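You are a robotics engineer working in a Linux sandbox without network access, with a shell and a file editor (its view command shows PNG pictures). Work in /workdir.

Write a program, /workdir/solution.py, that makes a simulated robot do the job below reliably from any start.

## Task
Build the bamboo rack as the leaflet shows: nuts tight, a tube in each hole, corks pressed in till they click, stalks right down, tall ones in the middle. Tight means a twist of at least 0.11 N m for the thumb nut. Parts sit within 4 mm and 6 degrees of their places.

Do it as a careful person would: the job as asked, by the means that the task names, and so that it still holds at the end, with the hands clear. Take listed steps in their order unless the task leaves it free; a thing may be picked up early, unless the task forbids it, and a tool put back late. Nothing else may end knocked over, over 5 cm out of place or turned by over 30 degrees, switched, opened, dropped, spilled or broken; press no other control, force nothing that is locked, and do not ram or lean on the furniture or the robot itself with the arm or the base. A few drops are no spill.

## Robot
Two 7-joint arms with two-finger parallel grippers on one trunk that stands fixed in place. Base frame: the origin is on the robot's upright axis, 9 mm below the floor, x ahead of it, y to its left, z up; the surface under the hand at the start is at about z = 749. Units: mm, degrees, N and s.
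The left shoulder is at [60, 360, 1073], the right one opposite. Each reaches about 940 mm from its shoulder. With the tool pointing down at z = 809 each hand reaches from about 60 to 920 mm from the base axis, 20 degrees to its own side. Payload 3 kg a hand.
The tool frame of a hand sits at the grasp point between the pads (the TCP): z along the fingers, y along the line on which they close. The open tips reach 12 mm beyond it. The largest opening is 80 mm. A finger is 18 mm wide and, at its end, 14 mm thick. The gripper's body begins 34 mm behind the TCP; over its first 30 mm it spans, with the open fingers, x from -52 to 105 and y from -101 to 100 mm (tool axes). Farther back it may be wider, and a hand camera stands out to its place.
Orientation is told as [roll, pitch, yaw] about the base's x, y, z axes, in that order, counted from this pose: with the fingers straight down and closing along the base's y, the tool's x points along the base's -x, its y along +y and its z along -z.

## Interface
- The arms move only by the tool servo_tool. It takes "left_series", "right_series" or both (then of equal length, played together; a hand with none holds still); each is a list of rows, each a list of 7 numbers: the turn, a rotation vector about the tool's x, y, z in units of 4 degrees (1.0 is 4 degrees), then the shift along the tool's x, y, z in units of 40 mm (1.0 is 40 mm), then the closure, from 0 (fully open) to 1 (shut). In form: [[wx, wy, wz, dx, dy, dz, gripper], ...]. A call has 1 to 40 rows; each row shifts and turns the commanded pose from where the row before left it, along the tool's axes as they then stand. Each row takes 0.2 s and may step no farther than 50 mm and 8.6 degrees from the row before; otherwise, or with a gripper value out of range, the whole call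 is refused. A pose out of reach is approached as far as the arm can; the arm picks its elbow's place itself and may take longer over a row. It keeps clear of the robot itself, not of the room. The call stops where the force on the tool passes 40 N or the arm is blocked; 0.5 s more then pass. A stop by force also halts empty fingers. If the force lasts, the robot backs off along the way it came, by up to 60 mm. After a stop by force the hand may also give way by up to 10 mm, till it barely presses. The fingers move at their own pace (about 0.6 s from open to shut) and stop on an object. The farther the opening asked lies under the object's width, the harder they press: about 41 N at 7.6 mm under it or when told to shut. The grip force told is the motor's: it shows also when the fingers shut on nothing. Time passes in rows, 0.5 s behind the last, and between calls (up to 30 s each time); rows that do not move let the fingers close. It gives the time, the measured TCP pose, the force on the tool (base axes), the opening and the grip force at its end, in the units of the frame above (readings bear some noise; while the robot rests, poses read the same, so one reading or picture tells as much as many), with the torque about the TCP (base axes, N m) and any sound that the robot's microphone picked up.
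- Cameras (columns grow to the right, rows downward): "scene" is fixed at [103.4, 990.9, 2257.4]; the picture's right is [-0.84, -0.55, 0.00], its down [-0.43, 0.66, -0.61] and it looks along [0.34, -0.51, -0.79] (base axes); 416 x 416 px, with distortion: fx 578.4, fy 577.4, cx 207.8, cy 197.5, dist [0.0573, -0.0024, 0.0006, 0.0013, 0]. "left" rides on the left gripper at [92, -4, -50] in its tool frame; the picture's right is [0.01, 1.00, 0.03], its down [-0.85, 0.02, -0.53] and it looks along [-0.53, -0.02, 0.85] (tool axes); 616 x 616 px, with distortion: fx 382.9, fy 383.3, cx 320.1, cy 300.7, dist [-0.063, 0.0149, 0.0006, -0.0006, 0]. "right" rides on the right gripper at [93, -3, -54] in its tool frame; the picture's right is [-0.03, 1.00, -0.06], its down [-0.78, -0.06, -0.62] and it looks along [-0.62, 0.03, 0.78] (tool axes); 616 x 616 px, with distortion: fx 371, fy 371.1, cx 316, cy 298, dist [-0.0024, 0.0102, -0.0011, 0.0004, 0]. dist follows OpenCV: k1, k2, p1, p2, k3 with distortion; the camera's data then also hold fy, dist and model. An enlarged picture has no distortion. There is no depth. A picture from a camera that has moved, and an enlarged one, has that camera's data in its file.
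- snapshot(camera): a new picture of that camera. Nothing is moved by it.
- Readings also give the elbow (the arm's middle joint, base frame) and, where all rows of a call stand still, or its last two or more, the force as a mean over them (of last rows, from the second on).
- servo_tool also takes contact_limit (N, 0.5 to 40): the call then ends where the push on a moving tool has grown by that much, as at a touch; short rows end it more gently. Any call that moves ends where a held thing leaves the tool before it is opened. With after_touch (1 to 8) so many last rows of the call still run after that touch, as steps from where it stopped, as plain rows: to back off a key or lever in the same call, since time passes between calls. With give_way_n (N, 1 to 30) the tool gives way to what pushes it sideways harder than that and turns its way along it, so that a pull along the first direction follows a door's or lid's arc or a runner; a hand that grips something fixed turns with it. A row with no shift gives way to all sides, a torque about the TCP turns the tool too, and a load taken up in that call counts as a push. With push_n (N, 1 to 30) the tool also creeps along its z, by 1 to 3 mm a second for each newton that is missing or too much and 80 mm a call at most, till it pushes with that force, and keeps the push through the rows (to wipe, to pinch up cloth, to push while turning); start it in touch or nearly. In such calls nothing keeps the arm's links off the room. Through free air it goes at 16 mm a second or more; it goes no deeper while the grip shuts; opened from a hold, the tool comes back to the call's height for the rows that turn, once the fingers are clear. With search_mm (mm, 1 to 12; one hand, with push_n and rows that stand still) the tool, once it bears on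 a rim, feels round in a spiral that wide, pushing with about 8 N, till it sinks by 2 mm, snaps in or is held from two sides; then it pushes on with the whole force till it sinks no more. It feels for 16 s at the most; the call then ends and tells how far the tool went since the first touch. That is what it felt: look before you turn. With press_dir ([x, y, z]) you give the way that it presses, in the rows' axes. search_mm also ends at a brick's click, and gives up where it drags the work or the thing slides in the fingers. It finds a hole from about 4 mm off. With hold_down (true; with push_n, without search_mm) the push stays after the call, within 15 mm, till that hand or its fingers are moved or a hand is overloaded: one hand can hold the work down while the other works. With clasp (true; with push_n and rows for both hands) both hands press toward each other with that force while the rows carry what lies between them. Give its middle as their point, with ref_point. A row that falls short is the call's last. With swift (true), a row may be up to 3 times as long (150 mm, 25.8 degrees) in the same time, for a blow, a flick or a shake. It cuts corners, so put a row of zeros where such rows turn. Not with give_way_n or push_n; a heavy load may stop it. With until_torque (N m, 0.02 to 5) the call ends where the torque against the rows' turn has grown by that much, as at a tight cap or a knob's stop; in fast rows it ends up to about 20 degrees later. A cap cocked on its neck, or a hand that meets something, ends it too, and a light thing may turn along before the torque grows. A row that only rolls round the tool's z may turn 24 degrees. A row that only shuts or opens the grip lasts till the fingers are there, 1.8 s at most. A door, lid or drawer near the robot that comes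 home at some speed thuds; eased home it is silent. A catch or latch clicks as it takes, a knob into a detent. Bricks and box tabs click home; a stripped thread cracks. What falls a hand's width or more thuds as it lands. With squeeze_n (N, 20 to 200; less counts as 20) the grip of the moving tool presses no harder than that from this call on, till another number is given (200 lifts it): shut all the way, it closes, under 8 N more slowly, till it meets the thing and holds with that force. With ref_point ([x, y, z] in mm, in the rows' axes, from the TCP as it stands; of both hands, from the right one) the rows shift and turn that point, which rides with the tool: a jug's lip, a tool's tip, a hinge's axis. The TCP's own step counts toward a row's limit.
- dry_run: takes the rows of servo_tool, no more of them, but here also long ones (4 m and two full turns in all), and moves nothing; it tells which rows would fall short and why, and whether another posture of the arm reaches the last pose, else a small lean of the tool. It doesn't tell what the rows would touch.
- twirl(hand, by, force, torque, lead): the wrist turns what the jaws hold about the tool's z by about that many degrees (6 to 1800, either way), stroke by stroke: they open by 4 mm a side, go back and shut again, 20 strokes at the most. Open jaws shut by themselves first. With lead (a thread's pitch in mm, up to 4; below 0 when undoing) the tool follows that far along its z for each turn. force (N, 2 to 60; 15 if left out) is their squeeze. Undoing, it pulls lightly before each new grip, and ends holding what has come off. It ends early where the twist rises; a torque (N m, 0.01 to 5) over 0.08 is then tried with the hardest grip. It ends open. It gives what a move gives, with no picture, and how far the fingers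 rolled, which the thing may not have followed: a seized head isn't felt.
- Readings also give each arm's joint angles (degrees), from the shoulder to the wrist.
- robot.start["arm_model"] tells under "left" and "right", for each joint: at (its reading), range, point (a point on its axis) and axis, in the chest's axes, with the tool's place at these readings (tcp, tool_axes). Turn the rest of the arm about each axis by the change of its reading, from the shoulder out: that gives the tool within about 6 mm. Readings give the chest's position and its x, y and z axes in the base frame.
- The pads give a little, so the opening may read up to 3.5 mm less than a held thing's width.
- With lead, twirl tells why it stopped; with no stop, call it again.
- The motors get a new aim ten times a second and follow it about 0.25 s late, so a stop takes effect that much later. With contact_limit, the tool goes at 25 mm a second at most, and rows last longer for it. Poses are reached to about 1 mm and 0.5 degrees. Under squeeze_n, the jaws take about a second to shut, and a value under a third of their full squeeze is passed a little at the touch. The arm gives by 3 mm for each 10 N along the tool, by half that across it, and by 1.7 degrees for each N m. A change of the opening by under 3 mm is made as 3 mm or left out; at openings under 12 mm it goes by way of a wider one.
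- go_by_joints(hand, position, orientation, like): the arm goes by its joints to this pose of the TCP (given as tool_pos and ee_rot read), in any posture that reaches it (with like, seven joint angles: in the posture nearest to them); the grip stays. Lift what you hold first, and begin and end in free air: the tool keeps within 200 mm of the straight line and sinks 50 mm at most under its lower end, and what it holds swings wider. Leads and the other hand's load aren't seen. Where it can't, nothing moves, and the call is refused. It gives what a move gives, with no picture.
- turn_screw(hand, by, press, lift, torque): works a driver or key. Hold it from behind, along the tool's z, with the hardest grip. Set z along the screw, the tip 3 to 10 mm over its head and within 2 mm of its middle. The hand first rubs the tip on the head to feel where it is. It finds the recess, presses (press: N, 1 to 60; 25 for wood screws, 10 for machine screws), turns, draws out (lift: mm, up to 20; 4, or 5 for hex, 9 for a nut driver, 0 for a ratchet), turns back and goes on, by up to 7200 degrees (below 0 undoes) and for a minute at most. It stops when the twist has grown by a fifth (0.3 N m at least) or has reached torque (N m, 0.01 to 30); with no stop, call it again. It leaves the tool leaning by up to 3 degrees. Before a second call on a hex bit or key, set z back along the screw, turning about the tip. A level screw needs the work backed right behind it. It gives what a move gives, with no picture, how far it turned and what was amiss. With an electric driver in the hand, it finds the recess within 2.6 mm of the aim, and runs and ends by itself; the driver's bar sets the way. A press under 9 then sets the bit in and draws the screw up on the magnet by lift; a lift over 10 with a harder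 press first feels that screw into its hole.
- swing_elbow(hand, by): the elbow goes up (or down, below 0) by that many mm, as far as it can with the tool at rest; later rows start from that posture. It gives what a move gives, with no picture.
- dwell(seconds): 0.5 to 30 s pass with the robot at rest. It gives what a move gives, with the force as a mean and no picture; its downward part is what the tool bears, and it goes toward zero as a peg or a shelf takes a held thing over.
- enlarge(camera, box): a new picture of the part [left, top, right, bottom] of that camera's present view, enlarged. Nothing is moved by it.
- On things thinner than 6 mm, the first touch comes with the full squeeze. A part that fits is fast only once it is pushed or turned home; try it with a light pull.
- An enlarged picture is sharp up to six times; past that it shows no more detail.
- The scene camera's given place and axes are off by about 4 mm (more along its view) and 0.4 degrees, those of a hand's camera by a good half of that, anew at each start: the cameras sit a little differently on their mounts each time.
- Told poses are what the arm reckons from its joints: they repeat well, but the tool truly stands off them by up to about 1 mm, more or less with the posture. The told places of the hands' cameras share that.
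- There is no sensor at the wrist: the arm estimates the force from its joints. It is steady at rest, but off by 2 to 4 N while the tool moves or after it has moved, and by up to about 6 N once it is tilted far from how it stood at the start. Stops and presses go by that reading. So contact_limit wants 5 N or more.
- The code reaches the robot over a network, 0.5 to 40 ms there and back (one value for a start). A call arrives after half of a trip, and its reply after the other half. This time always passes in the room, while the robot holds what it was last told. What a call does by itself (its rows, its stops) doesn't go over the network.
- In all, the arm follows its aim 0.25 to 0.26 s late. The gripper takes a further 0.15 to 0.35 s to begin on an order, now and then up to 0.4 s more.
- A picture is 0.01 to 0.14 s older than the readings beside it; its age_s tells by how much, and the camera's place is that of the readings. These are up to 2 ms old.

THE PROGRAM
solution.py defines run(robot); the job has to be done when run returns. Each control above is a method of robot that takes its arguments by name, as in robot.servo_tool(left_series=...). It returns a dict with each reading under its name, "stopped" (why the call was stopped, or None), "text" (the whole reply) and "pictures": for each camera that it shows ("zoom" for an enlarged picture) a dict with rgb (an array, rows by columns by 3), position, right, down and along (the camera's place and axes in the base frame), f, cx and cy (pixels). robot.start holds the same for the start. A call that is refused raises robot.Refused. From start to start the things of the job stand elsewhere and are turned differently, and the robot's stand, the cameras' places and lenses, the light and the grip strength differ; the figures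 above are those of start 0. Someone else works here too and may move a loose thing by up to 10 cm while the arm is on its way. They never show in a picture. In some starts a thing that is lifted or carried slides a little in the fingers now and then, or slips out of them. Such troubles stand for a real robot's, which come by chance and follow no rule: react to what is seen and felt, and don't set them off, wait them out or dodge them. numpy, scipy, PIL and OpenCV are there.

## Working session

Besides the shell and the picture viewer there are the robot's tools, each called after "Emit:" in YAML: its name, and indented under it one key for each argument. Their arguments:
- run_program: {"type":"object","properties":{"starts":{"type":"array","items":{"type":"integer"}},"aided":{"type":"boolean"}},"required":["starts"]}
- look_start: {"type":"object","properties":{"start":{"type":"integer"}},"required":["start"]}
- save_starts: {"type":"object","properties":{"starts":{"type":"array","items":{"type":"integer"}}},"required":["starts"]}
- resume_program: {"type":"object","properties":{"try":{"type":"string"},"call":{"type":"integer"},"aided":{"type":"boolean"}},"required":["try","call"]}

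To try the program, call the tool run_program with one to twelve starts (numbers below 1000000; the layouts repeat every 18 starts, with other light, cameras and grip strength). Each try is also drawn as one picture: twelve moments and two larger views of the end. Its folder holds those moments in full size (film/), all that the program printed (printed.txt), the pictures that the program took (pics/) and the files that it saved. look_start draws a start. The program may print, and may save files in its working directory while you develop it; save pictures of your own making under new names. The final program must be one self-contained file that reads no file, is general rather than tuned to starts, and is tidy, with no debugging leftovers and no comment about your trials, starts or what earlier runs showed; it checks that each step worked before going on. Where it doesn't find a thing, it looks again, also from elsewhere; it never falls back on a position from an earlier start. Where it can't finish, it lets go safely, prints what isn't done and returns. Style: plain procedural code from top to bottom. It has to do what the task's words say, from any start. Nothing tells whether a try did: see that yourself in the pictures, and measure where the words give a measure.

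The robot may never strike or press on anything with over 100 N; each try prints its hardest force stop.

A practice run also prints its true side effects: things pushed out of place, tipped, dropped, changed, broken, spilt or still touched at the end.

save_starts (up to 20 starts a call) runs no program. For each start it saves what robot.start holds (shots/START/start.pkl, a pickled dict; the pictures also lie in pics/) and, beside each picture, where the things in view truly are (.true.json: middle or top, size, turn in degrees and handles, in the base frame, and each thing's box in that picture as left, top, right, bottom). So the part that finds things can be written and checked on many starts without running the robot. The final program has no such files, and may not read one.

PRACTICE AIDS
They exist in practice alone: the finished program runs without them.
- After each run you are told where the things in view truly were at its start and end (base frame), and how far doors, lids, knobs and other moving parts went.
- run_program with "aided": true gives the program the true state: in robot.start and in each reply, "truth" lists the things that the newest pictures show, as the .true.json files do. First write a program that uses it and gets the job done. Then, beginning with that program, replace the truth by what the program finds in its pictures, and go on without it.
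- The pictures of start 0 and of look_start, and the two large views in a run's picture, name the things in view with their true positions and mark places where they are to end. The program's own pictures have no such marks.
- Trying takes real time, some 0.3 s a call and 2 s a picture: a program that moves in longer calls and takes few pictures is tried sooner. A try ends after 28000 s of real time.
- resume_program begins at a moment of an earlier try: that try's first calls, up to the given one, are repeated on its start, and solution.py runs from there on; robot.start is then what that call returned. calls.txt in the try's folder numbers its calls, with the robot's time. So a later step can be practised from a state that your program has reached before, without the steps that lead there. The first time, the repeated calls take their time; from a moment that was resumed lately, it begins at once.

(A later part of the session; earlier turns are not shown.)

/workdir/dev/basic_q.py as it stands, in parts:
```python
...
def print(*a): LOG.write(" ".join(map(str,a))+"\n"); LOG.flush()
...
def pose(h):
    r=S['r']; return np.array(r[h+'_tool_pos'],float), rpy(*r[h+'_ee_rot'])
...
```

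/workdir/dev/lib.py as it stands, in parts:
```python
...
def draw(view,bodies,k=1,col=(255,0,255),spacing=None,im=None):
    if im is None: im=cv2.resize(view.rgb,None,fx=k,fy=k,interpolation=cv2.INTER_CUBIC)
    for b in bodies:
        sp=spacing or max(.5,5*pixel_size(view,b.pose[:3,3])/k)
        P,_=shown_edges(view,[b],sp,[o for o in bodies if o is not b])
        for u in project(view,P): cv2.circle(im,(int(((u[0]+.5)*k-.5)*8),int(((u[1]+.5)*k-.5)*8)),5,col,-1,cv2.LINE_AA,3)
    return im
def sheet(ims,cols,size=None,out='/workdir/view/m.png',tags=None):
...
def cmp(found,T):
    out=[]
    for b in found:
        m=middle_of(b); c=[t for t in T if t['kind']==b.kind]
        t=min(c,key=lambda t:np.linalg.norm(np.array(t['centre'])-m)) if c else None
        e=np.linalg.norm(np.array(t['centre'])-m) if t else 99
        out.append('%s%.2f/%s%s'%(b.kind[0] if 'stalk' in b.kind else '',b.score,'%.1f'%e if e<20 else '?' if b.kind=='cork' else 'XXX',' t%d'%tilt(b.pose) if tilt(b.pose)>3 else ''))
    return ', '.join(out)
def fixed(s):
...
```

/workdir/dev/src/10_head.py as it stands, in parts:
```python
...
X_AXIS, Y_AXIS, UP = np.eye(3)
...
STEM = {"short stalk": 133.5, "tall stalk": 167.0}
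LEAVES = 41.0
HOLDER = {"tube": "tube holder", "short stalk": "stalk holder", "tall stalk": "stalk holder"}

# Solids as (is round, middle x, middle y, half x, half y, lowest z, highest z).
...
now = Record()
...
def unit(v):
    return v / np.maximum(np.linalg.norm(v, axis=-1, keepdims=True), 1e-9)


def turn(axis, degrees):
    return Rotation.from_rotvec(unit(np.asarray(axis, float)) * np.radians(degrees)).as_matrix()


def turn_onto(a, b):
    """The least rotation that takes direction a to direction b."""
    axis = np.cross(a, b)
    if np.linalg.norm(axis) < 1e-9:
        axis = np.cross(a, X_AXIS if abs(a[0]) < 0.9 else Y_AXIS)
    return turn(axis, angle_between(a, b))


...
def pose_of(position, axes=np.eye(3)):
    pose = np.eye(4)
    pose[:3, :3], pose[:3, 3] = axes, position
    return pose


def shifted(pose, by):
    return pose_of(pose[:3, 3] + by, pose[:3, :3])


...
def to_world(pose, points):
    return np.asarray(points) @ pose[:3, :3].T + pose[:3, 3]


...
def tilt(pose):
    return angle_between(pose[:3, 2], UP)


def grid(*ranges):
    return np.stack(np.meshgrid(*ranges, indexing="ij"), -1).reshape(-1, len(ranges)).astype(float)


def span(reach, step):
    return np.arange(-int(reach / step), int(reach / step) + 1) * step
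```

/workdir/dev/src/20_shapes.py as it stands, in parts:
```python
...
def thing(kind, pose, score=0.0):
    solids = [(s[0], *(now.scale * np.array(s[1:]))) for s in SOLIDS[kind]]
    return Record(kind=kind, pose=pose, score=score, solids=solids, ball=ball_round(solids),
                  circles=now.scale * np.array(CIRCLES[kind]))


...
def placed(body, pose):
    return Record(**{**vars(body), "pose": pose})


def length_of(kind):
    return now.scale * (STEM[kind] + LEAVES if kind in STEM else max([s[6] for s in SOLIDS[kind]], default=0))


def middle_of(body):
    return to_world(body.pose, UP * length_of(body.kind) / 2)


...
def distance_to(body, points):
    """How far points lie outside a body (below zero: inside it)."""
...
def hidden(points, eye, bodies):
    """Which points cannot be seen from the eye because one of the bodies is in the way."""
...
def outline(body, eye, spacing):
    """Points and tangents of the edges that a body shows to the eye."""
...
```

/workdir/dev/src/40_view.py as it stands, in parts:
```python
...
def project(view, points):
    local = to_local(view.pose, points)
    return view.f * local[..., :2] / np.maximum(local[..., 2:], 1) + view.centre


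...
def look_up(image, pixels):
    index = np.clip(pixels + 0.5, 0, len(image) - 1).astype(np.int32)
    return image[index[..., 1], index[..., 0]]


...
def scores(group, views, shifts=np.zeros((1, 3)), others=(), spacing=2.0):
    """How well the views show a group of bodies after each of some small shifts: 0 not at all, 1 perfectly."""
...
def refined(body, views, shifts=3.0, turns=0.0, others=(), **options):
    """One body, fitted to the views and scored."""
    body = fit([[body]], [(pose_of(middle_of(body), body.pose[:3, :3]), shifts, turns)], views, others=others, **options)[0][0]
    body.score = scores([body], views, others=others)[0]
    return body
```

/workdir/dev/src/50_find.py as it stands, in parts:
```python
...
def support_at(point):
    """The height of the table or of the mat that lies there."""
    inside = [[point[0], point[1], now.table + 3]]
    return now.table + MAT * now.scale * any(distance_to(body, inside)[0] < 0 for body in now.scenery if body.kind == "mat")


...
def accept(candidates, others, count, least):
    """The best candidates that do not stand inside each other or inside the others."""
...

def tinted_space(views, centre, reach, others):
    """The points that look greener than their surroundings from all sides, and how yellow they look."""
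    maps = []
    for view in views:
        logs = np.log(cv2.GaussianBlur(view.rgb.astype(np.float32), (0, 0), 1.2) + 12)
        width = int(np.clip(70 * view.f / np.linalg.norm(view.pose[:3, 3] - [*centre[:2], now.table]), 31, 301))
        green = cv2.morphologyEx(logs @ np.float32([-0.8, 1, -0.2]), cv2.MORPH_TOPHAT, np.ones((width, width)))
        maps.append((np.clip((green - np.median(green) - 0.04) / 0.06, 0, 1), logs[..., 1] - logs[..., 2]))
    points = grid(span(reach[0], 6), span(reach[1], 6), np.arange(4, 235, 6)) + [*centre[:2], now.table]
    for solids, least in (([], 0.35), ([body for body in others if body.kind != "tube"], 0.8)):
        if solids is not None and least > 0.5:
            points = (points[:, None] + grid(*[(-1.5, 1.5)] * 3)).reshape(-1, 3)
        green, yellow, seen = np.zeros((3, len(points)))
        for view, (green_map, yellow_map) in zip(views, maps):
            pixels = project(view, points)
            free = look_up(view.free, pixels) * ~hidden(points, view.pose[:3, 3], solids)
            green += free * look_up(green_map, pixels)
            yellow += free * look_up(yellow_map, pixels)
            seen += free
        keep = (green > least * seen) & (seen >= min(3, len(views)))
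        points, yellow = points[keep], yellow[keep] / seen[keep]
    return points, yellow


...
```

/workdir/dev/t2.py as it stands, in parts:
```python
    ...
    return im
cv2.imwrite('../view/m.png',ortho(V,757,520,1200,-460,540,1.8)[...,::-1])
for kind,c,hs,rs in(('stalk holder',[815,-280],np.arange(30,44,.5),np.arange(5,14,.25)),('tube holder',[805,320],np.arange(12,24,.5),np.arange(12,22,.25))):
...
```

View /workdir/view/m.png

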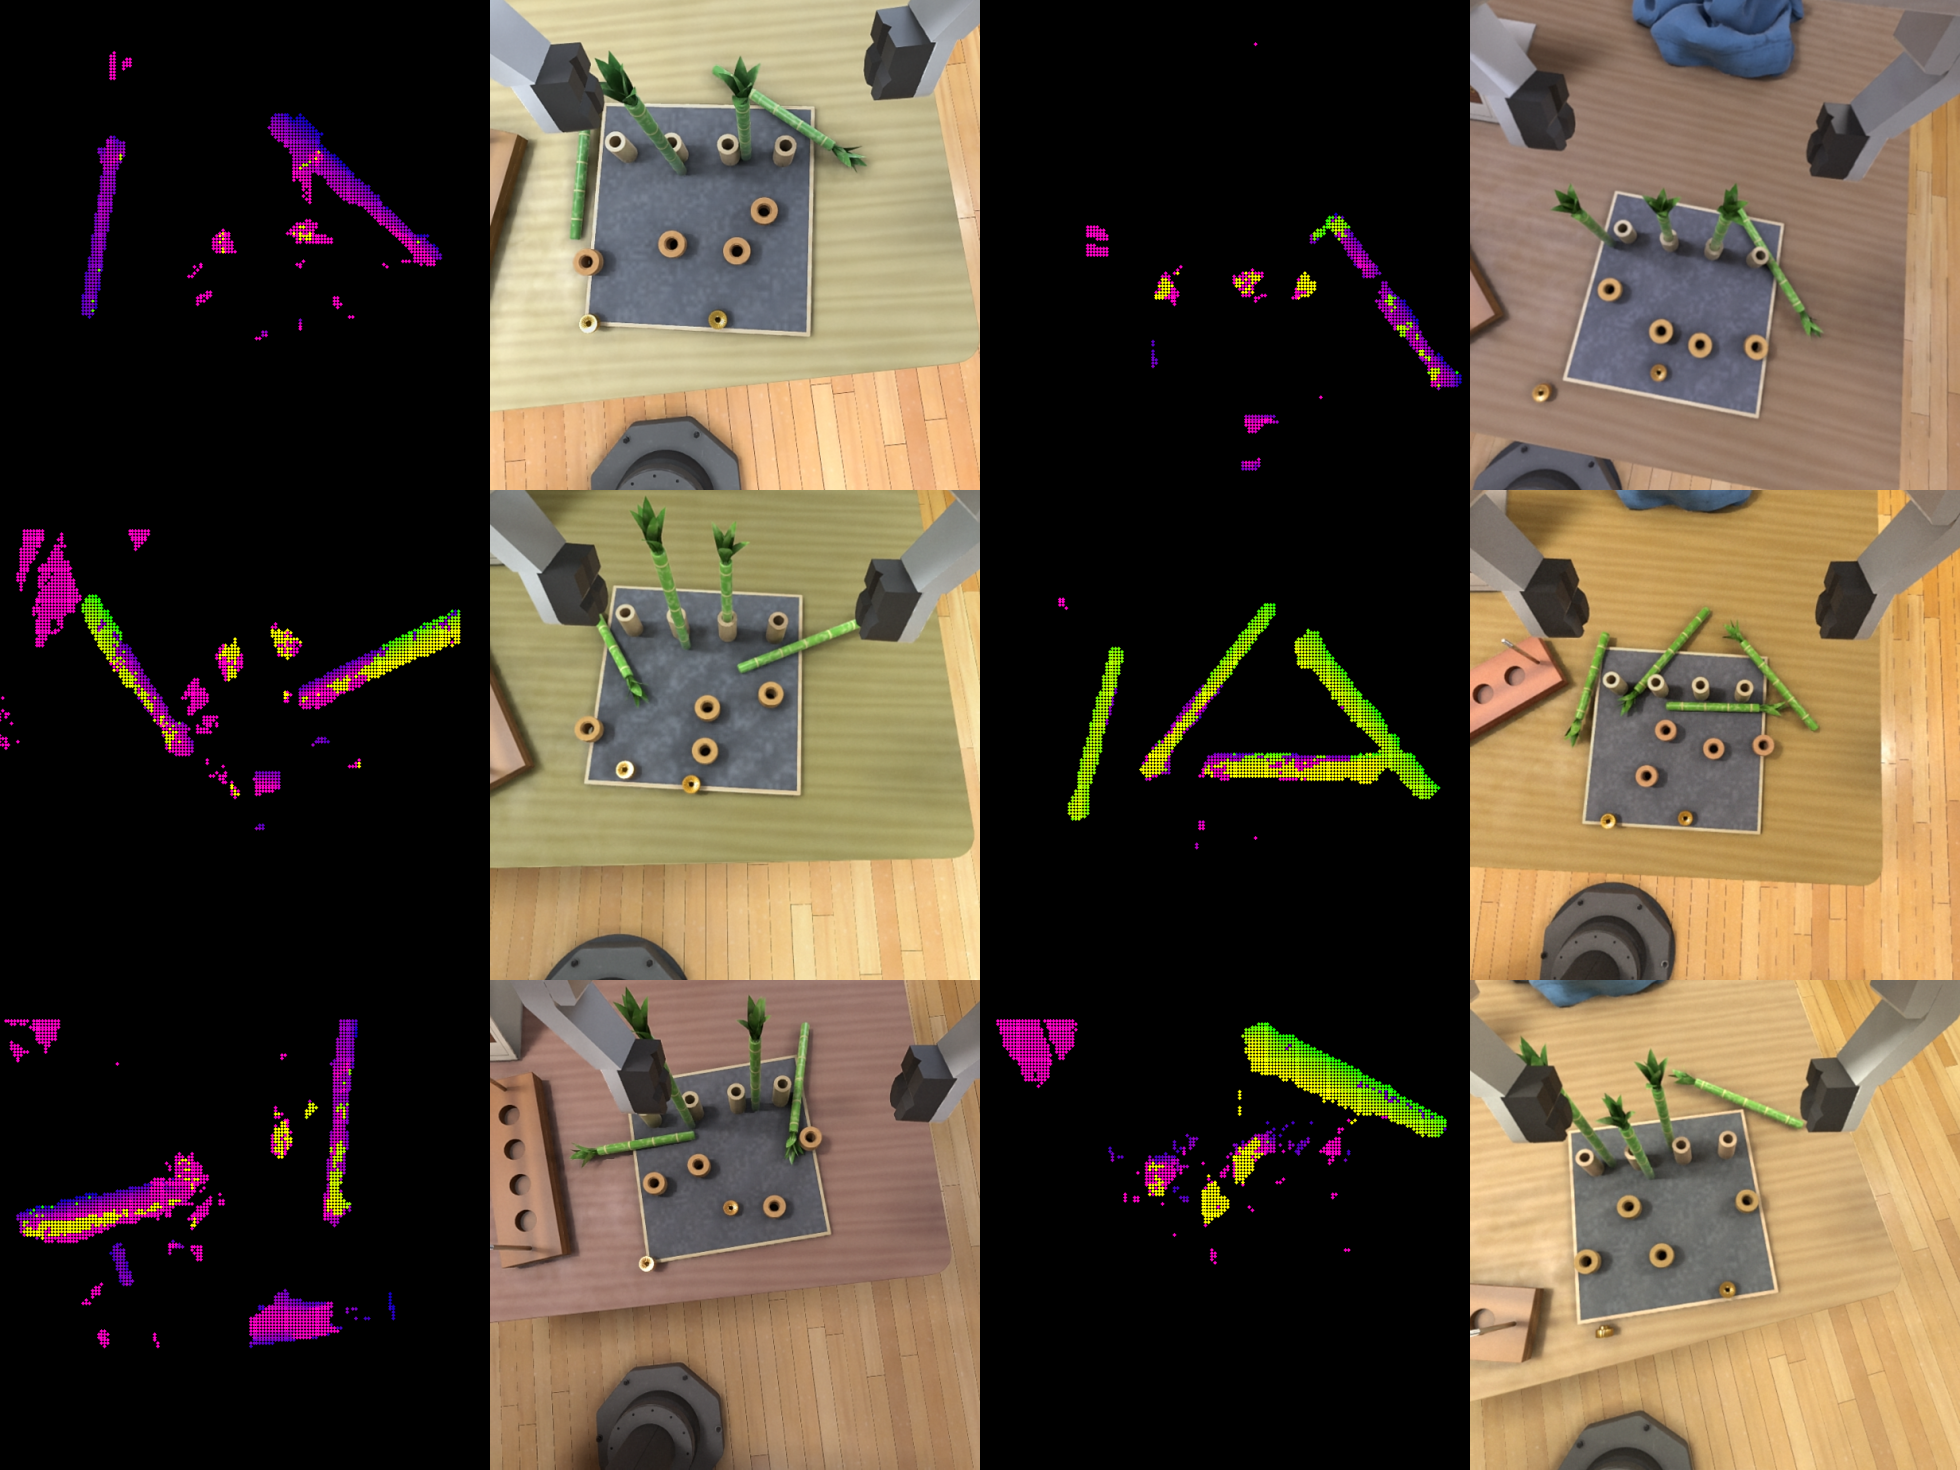

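```bash
cd /workdir/dev; python3 - <<'E'
p='src/50_find.py'; s=open(p).read()
i=s.index('def tinted_space')
s=s[:i]+'''def greenness(view, point):
    """How much greener than its surroundings each pixel is, for things about as far away as the point."""
    if not hasattr(view, "green"):
        logs = np.log(cv2.GaussianBlur(view.rgb.astype(np.float32), (0, 0), 1.2) + 12)
        width = int(np.clip(70 * view.f / np.linalg.norm(view.pose[:3, 3] - point), 31, 301))
        green = cv2.morphologyEx(logs @ np.float32([-0.78, 1, -0.22]), cv2.MORPH_TOPHAT, np.ones((width, width)))
        view.green = green - np.median(green)
    return view.green


def tinted(points, views, level, others=(), aside=0):
    """For each point, the share of the views in which it looks green; aside moves it across the line of sight."""
    green, seen = np.zeros((2, len(points)))
    for view in views:
        eye = view.pose[:3, 3]
        where = points + aside * unit(np.cross(points[-1] - points[0], points - eye)) if aside else points
        pixels = project(view, where)
        free = look_up(view.free, pixels) * ~hidden(where, eye, [body for body in others if body.kind not in HOLDER])
        green += free * np.clip(look_up(greenness(view, points[len(points) // 2]), pixels) / level - 0.5, 0, 1)
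        seen += free
    return green / np.maximum(seen, min(3, len(views)))


def run_through(points, middle, axis, radius):
    """Which points lie along a line, in the unbroken run that is nearest to its middle."""
    along = (points - middle) @ axis
    near = ((points - middle) ** 2).sum(1) - along ** 2 < radius ** 2
    ordered = np.sort(np.r_[along[near], 0])
    breaks = ordered[:-1][np.diff(ordered) > 14] + 1
    return near & (along > breaks[breaks < 0].max(initial=-np.inf)) & (along < breaks[breaks > 0].min(initial=np.inf))


def straight_runs(points, radius, shortest):
    """Splits points into straight runs of about that radius; gives the middle and the direction of each."""
    chance, runs = np.random.default_rng(0), []
    while len(runs) < 10 and len(points) > 20:
        sample = points[chance.permutation(len(points))[:2000]]
        lines = [((a + b) / 2, unit(b - a)) for a, b in chance.choice(sample, (1500, 2))
                 if 0.5 * shortest < np.linalg.norm(b - a) < 2 * shortest]
        middle, axis = max(lines, key=lambda line: run_through(sample, *line, radius).sum(), default=(0 * UP, UP))
        for _ in range(3):
            members = points[run_through(points, middle, axis, radius + 1.5)]
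            if len(members) < shortest * radius ** 2 / 60:
                return runs
            middle, axis = members.mean(0), np.linalg.eigh(np.cov(members.T))[1][:, 2]
        runs.append((middle, axis * np.sign(axis[2] + 1e-9)))
        points = points[~run_through(points, middle, axis, radius + 7)]
    return runs


def stalk_along(line, views, others):
    """The stalk, short or tall and either way round, that best explains what lies along the axis of a pose."""
    axis, steps = line[:3, 2], span(260, 1.0)
    points = line[:3, 3] + steps[:, None] * axis
    green = tinted(points, views, STALK_TINT, others) - 0.7
    leafy = sum(tinted(points, views, STALK_TINT, others, aside) for aside in (-9, 9))
    upright, best = axis[2] > 0.9, (-np.inf, None)
    for kind, way in product(STEM, (1,) if upright else (1, -1)):
        stalk, stem = thing(kind, pose_of(line[:3, 3], turn_onto(UP, way * axis))), STEM[kind] * now.scale
        feet = (support_at(line[:3, 3]) - line[2, 3]) / axis[2] + span(3, 0.5) if upright else span(70, 1.0) - way * stem / 1.6
        along = way * (steps - feet[:, None])
        merit = (2 * stem * (scores([stalk], views, feet[:, None] * axis, others) - 0.45)
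                 + ((along > 0) & (along < length_of(kind) - 8)) @ green + ((along > stem + 5) & (along < stem + 35)) @ leafy)
        if merit.max() > best[0]:
            best = merit.max(), placed(stalk, shifted(stalk.pose, feet[merit.argmax()] * axis))
    return best[1]


def tube_along(line, views, others):
    """The tube on the axis of a pose. Its open end is where one looks through one wall instead of two."""
    axis, length = line[:3, 2], length_of("tube")
    tube = thing("tube", shifted(line, -axis * length / 2))
    slides = span(25, 0.5)[:, None] * axis
    tube = placed(tube, shifted(tube.pose, slides[scores([tube], views, slides, others).argmax()]))
    paling = []
    for view, (end, inward) in product(views, ((to_world(tube.pose, UP * length), -axis), (tube.pose[:3, 3], axis))):
        slant = np.tan(np.arcsin(min(0.85, abs(unit(end - view.pose[:3, 3]) @ axis))))
        pixels = project(view, end + np.array([[0], [5 * slant], [16 * slant + 2], [20 * slant + 2]]) * inward)
        paling.append(look_up(greenness(view, end), pixels) @ [-1, -1, 1, 1] * (slant > 0.45) * look_up(view.free, pixels).all())
    now.debug = np.round(np.reshape(paling, (-1, 2)).sum(0) / np.maximum(1, (np.reshape(paling, (-1, 2)) != 0).sum(0)), 2)
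    top, foot = (np.mean([p for p in paling[k::2] if p] or [0]) for k in (0, 1))
    return tube if top > foot or axis[2] > 0.9 else placed(tube, tube.pose @ pose_of(UP * length, turn(X_AXIS, 180)))


def find_long(kind, views, centre, reach, others, count):
    """Tubes, or stalks of either length, standing or lying: found by their colour, then fitted by their outline."""
    level, along = (STALK_TINT, stalk_along) if kind in STEM else (TUBE_TINT, tube_along)
    points = grid(span(reach[0], 6), span(reach[1], 6), np.arange(4, length_of(kind) + 12, 6)) + [*centre[:2], now.table]
    points = points[tinted(points, views, level) > 0.45]
    for body in others:
        points = points[distance_to(body, points) > (30 if body.kind in STEM and kind == "tube" else 0)]
    points = np.vstack([(points[:, None] + grid(*[(-1.5, 1.5)] * 3)).reshape(-1, 3), [*centre[:2], now.table]])
    points = points[tinted(points, views, level, others) > 0.8]
    candidates, half = [], thing(kind, np.eye(4)).solids[0][6] / 2
    for middle, axis in straight_runs(points, thing(kind, np.eye(4)).solids[0][3], 0.6 * length_of(kind)):
        body = thing(kind, pose_of(middle - half * axis, turn_onto(UP, axis)))
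        body = refined(body, views, (5, 5, 0.1), (8, 8, 0), others, reaches=(5, 4, 2.5, 1.5), spacing=4.0)
        if body.score > 0.15:
            body = along(shifted(body.pose, half * body.pose[:3, 2]), views, others)
            candidates.append(refined(body, views, 1.5, (2, 2, 0), others, reaches=(1.5, 0.8, 0.4)))
            candidates[-1].debug = now.__dict__.get("debug")
    return accept(candidates, others, count, 0.33)


'''
open(p,'w').write(s)
p='src/10_head.py'; s=open(p).read()
s=s.replace("LEAVES = 41.0\n","LEAVES = 41.0\nSTALK_TINT, TUBE_TINT = 0.18, 0.07\n"); open(p,'w').write(s)
E
cat > t3.py <<'E'
from lib import *
for s in map(int,sys.argv[1:]):
    V,pts,T,O,C=fixed(s); C[0]=780
    for kind in ('short stalk','tube'):
        t=time.time(); F=find_long(kind,V,C,(300,640),O,6); O+=F[:4]; print(s,kind[:4],len(F),'%.1fs'%(time.time()-t),cmp(F,T),[b.debug.tolist() for b in F if tilt(b.pose)>30] if kind=='tube' else '',flush=True)
E
python3 t3.py 0 1 2 3 4 5 6 7 8 > /tmp/a.txt 2>&1 & python3 t3.py 9 10 11 12 13 14 15 16 17 > /tmp/b.txt 2>&1; wait; cat /tmp/a.txt /tmp/b.txt
```

```text
0 shor 4 2.6s s0.72/3.2, t0.67/2.2 t89, s0.64/2.0 t83, t0.60/1.3 t89 
0 tube 5 2.7s 0.60/0.8, 0.58/0.6, 0.57/0.9, 0.55/0.7, 0.40/XXX t90 [[0.16, 0.15]]
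1 shor 4 2.1s t0.72/2.3, s0.66/1.4 t86, s0.60/1.6, t0.46/1.3 t88 
1 tube 5 2.1s 0.69/1.5, 0.64/1.4, 0.55/1.3, 0.55/0.8, 0.36/XXX t118 [[0.0, 0.06]]
2 shor 4 3.3s s0.72/0.9, s0.71/2.2, t0.68/1.8 t89, t0.67/XXX t95 
2 tube 5 3.2s 0.76/2.2 t90, 0.72/2.6, 0.56/1.3, 0.51/1.9, 0.46/XXX t90 [[0.05, 0.15], [-0.0, -0.0]]
3 shor 4 2.3s s0.73/1.9, s0.72/2.8, t0.62/0.5 t84, t0.62/2.0 
3 tube 5 2.1s 0.75/1.7, 0.61/1.4, 0.60/1.0, 0.55/1.5, 0.47/XXX t89 [[0.14, 0.02]]
4 shor 5 2.7s s0.66/2.2 t86, t0.64/1.2 t86, t0.56/1.1 t88, s0.53/XXX t90, s0.44/XXX t89 
4 tube 4 2.2s 0.75/1.0 t90, 0.65/0.6, 0.61/2.1 t90, 0.49/1.1 [[0.15, 0.01], [0.05, 0.14]]
5 shor 4 2.8s t0.74/2.0, s0.70/1.7, t0.68/1.8, s0.49/1.9 t89 
5 tube 6 2.2s 0.62/2.3, 0.56/2.4, 0.53/2.1, 0.52/XXX t90, 0.50/1.3 t89, 0.49/XXX t90 [[-0.0, -0.0], [0.04, 0.15], [-0.09, -0.11]]
6 shor 4 2.9s s0.71/1.9, s0.66/2.0 t89, t0.65/1.7, t0.55/2.6 t87 
6 tube 5 2.4s 0.72/1.5, 0.64/0.6, 0.57/1.3, 0.52/1.0, 0.43/XXX t122 [[0.02, 0.08]]
7 shor 4 2.8s s0.67/2.0, t0.65/3.0, s0.52/2.4, t0.43/2.9 t87 
7 tube 5 2.1s 0.66/0.2, 0.66/0.1, 0.64/0.5, 0.62/0.3, 0.39/XXX t78 [[-0.04, -0.13]]
8 shor 4 2.0s s0.69/2.5, t0.68/1.4, t0.64/1.4 t86, s0.63/0.4 t83 
8 tube 4 2.5s 0.63/2.0, 0.59/2.3, 0.57/2.3, 0.53/2.5 []
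9 shor 4 2.5s t0.72/1.2 t86, s0.69/0.6, s0.65/0.8, t0.57/2.5 t89 
9 tube 4 2.1s 0.67/0.5, 0.63/0.9, 0.58/1.7, 0.53/0.6 []
10 shor 4 2.5s t0.70/2.9, s0.69/1.7, s0.52/2.1, t0.51/2.8 t89 
10 tube 4 2.5s 0.74/1.7, 0.65/1.7, 0.61/1.4, 0.48/1.7 []
11 shor 4 2.5s t0.74/2.3, s0.68/2.0, s0.67/0.7 t84, t0.66/1.6 t89 
11 tube 4 3.3s 0.67/0.5, 0.61/0.3, 0.55/1.2, 0.52/0.6 []
12 shor 4 2.3s t0.70/2.8, s0.66/2.5, s0.66/2.2, t0.51/1.7 t89 
12 tube 5 2.0s 0.63/1.2, 0.57/1.2, 0.53/1.1, 0.45/1.2, 0.37/XXX t102 [[0.18, -0.11]]
13 shor 4 2.7s s0.67/1.6 t89, s0.67/1.2 t89, t0.65/1.0 t85, t0.49/1.6 t87 
13 tube 5 2.0s 0.67/0.8, 0.56/2.0, 0.52/1.1, 0.51/XXX t90, 0.45/1.4 [[0.09, -0.21]]
14 shor 4 2.4s s0.63/1.0, s0.63/1.1, t0.45/1.6 t89, s0.44/XXX t92 
14 tube 4 2.2s 0.72/2.4, 0.62/1.5, 0.59/1.5, 0.56/1.4 []
15 shor 4 2.6s t0.75/1.4, s0.71/1.7, s0.68/1.3 t89, t0.52/1.3 t89 
15 tube 5 2.3s 0.72/0.7, 0.71/1.1, 0.68/1.7, 0.66/0.9, 0.34/XXX t104 [[0.07, 0.11]]
16 shor 5 3.4s t0.76/1.8, s0.76/1.7, s0.68/0.8 t88, t0.63/1.4 t87, s0.46/10.6 t88 
16 tube 5 2.5s 0.72/0.9, 0.71/0.3, 0.64/1.1, 0.63/0.8 t59, 0.44/XXX t85 [[0.07, 0.0], [0.0, 0.0]]
17 shor 4 2.8s t0.71/3.0, s0.69/1.2 t88, s0.69/2.0, t0.54/0.7 t85 
17 tube 6 2.5s 0.69/1.2, 0.69/1.2, 0.65/2.2, 0.55/0.9, 0.42/XXX t86, 0.36/XXX t90 [[0.03, -0.01], [0.03, 0.0]]
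```

```bash
cd /workdir/dev; cat > t4.py <<'E'
from lib import *
ims=[];tags=[]
for s in map(int,sys.argv[1:]):
    V,pts,T,O,C=fixed(s); C[0]=780
    for kind in ('short stalk','tube'):
        F=find_long(kind,V,C,(300,640),O,6); O+=F[:4]
        for b in F:
            if 'XXX' in cmp([b],T) and b.score>.41:
                m=middle_of(b); vs=[v for v in V if look_up(v.free,project(v,m))]; print(s,kind,m,len(vs))
                for v in sorted(vs,key=lambda v:np.linalg.norm(v.pose[:3,3]-m))[:2]:
                    ims.append(cv2.getRectSubPix(draw(v,[b],1.5),(320,320),tuple(project(v,m)*1.5))); tags.append(s)
sheet(ims,6,tags=tags)
E
python3 t4.py 2 3 4 5 13 14
```

```text
2 short stalk [ 722.69 -494.44  754.93] 5
2 tube [933.62 -13.42 759.97] 10
3 tube [934.61 179.29 798.61] 10
4 short stalk [800.87 -83.24 746.66] 10
4 short stalk [ 856.54 -288.04  740.5 ] 8
5 tube [933.59 230.45 748.54] 10
5 tube [941.66 227.52 789.6 ] 8
13 tube [952.9    5.52 771.26] 10
14 short stalk [ 862.37 -245.5   754.2 ] 9
```

View /workdir/view/m.png

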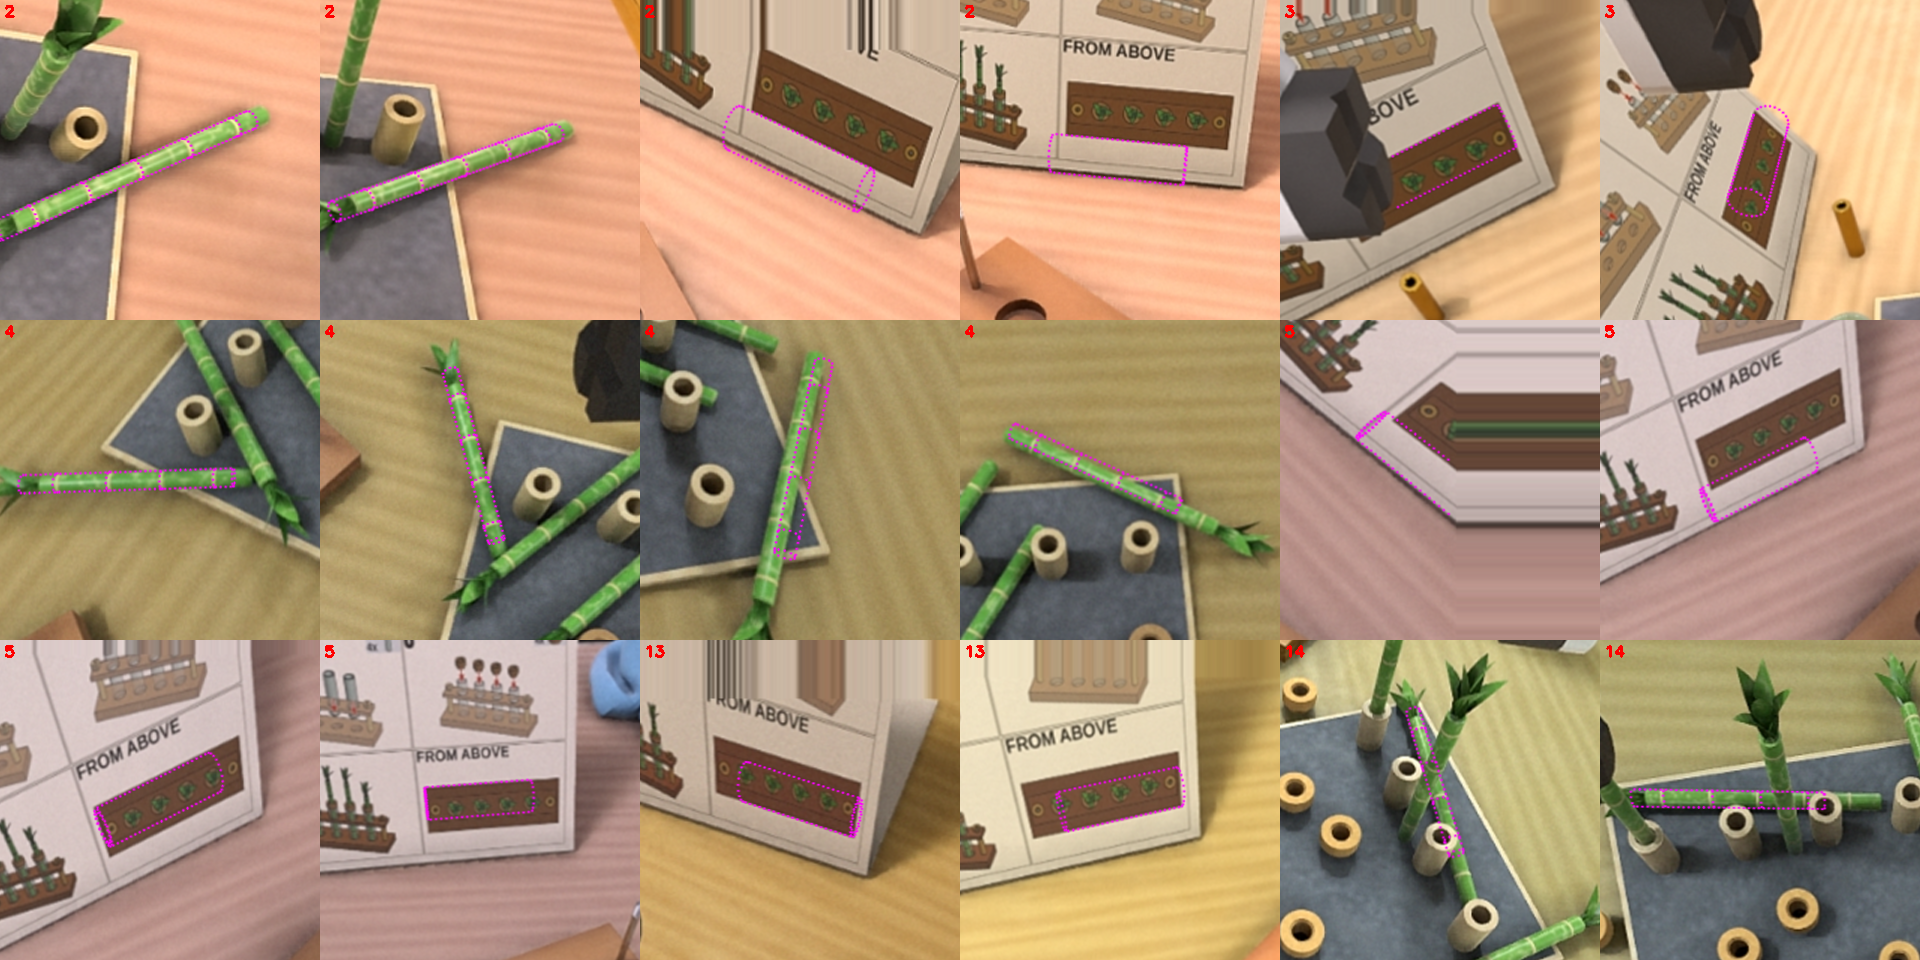

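```bash
cd /workdir/dev; cat > t4.py <<'E'
import lib
from lib import *
orig=lib.stalk_along; rows=[]
def spy(line,views,others):
    b=orig(line,views,others)
    if tilt(line)>30 and ('XXX' in cmp([b],T) or len(rows)<2):
        axis,steps=line[:3,2],span(160,1.); points=line[:3,3]+steps[:,None]*axis
        im=np.full((110,321*3,3),255,np.uint8)
        for c,f in (((0,160,0),tinted(points,views,.18,others)),((255,0,0),sum(tinted(points,views,.18,others,a) for a in(-9,9))/2)):
            cv2.polylines(im,[np.c_[np.arange(321)*3,105-100*f].astype(np.int32)],False,c,1)
        cv2.putText(im,f'{s} '+cmp([b],T),(0,20),0,.6,(0,0,0),1)
        st=[]
        for v in [v for v in views if look_up(v.free,project(v,line[:3,3]))][-4:]:
            side=unit(np.cross(axis,points-v.pose[:3,3])); u=project(v,points[None]+span(13,1.)[:,None,None]*side[None]).astype(np.float32)
            st.append(cv2.remap(v.rgb,u,None,1))
        rows.append(np.hstack([im,cv2.resize(np.vstack(st),(963,110))]))
    return b
lib.stalk_along=spy
for s in map(int,sys.argv[1:]):
    V,pts,T,O,C=fixed(s); C[0]=780
    F=find_long('short stalk',V,C,(300,640),O,6)
cv2.imwrite('../view/m.png',np.vstack(rows)[...,::-1])
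E
python3 t4.py 2 4 14
```

```text
(no output)
```

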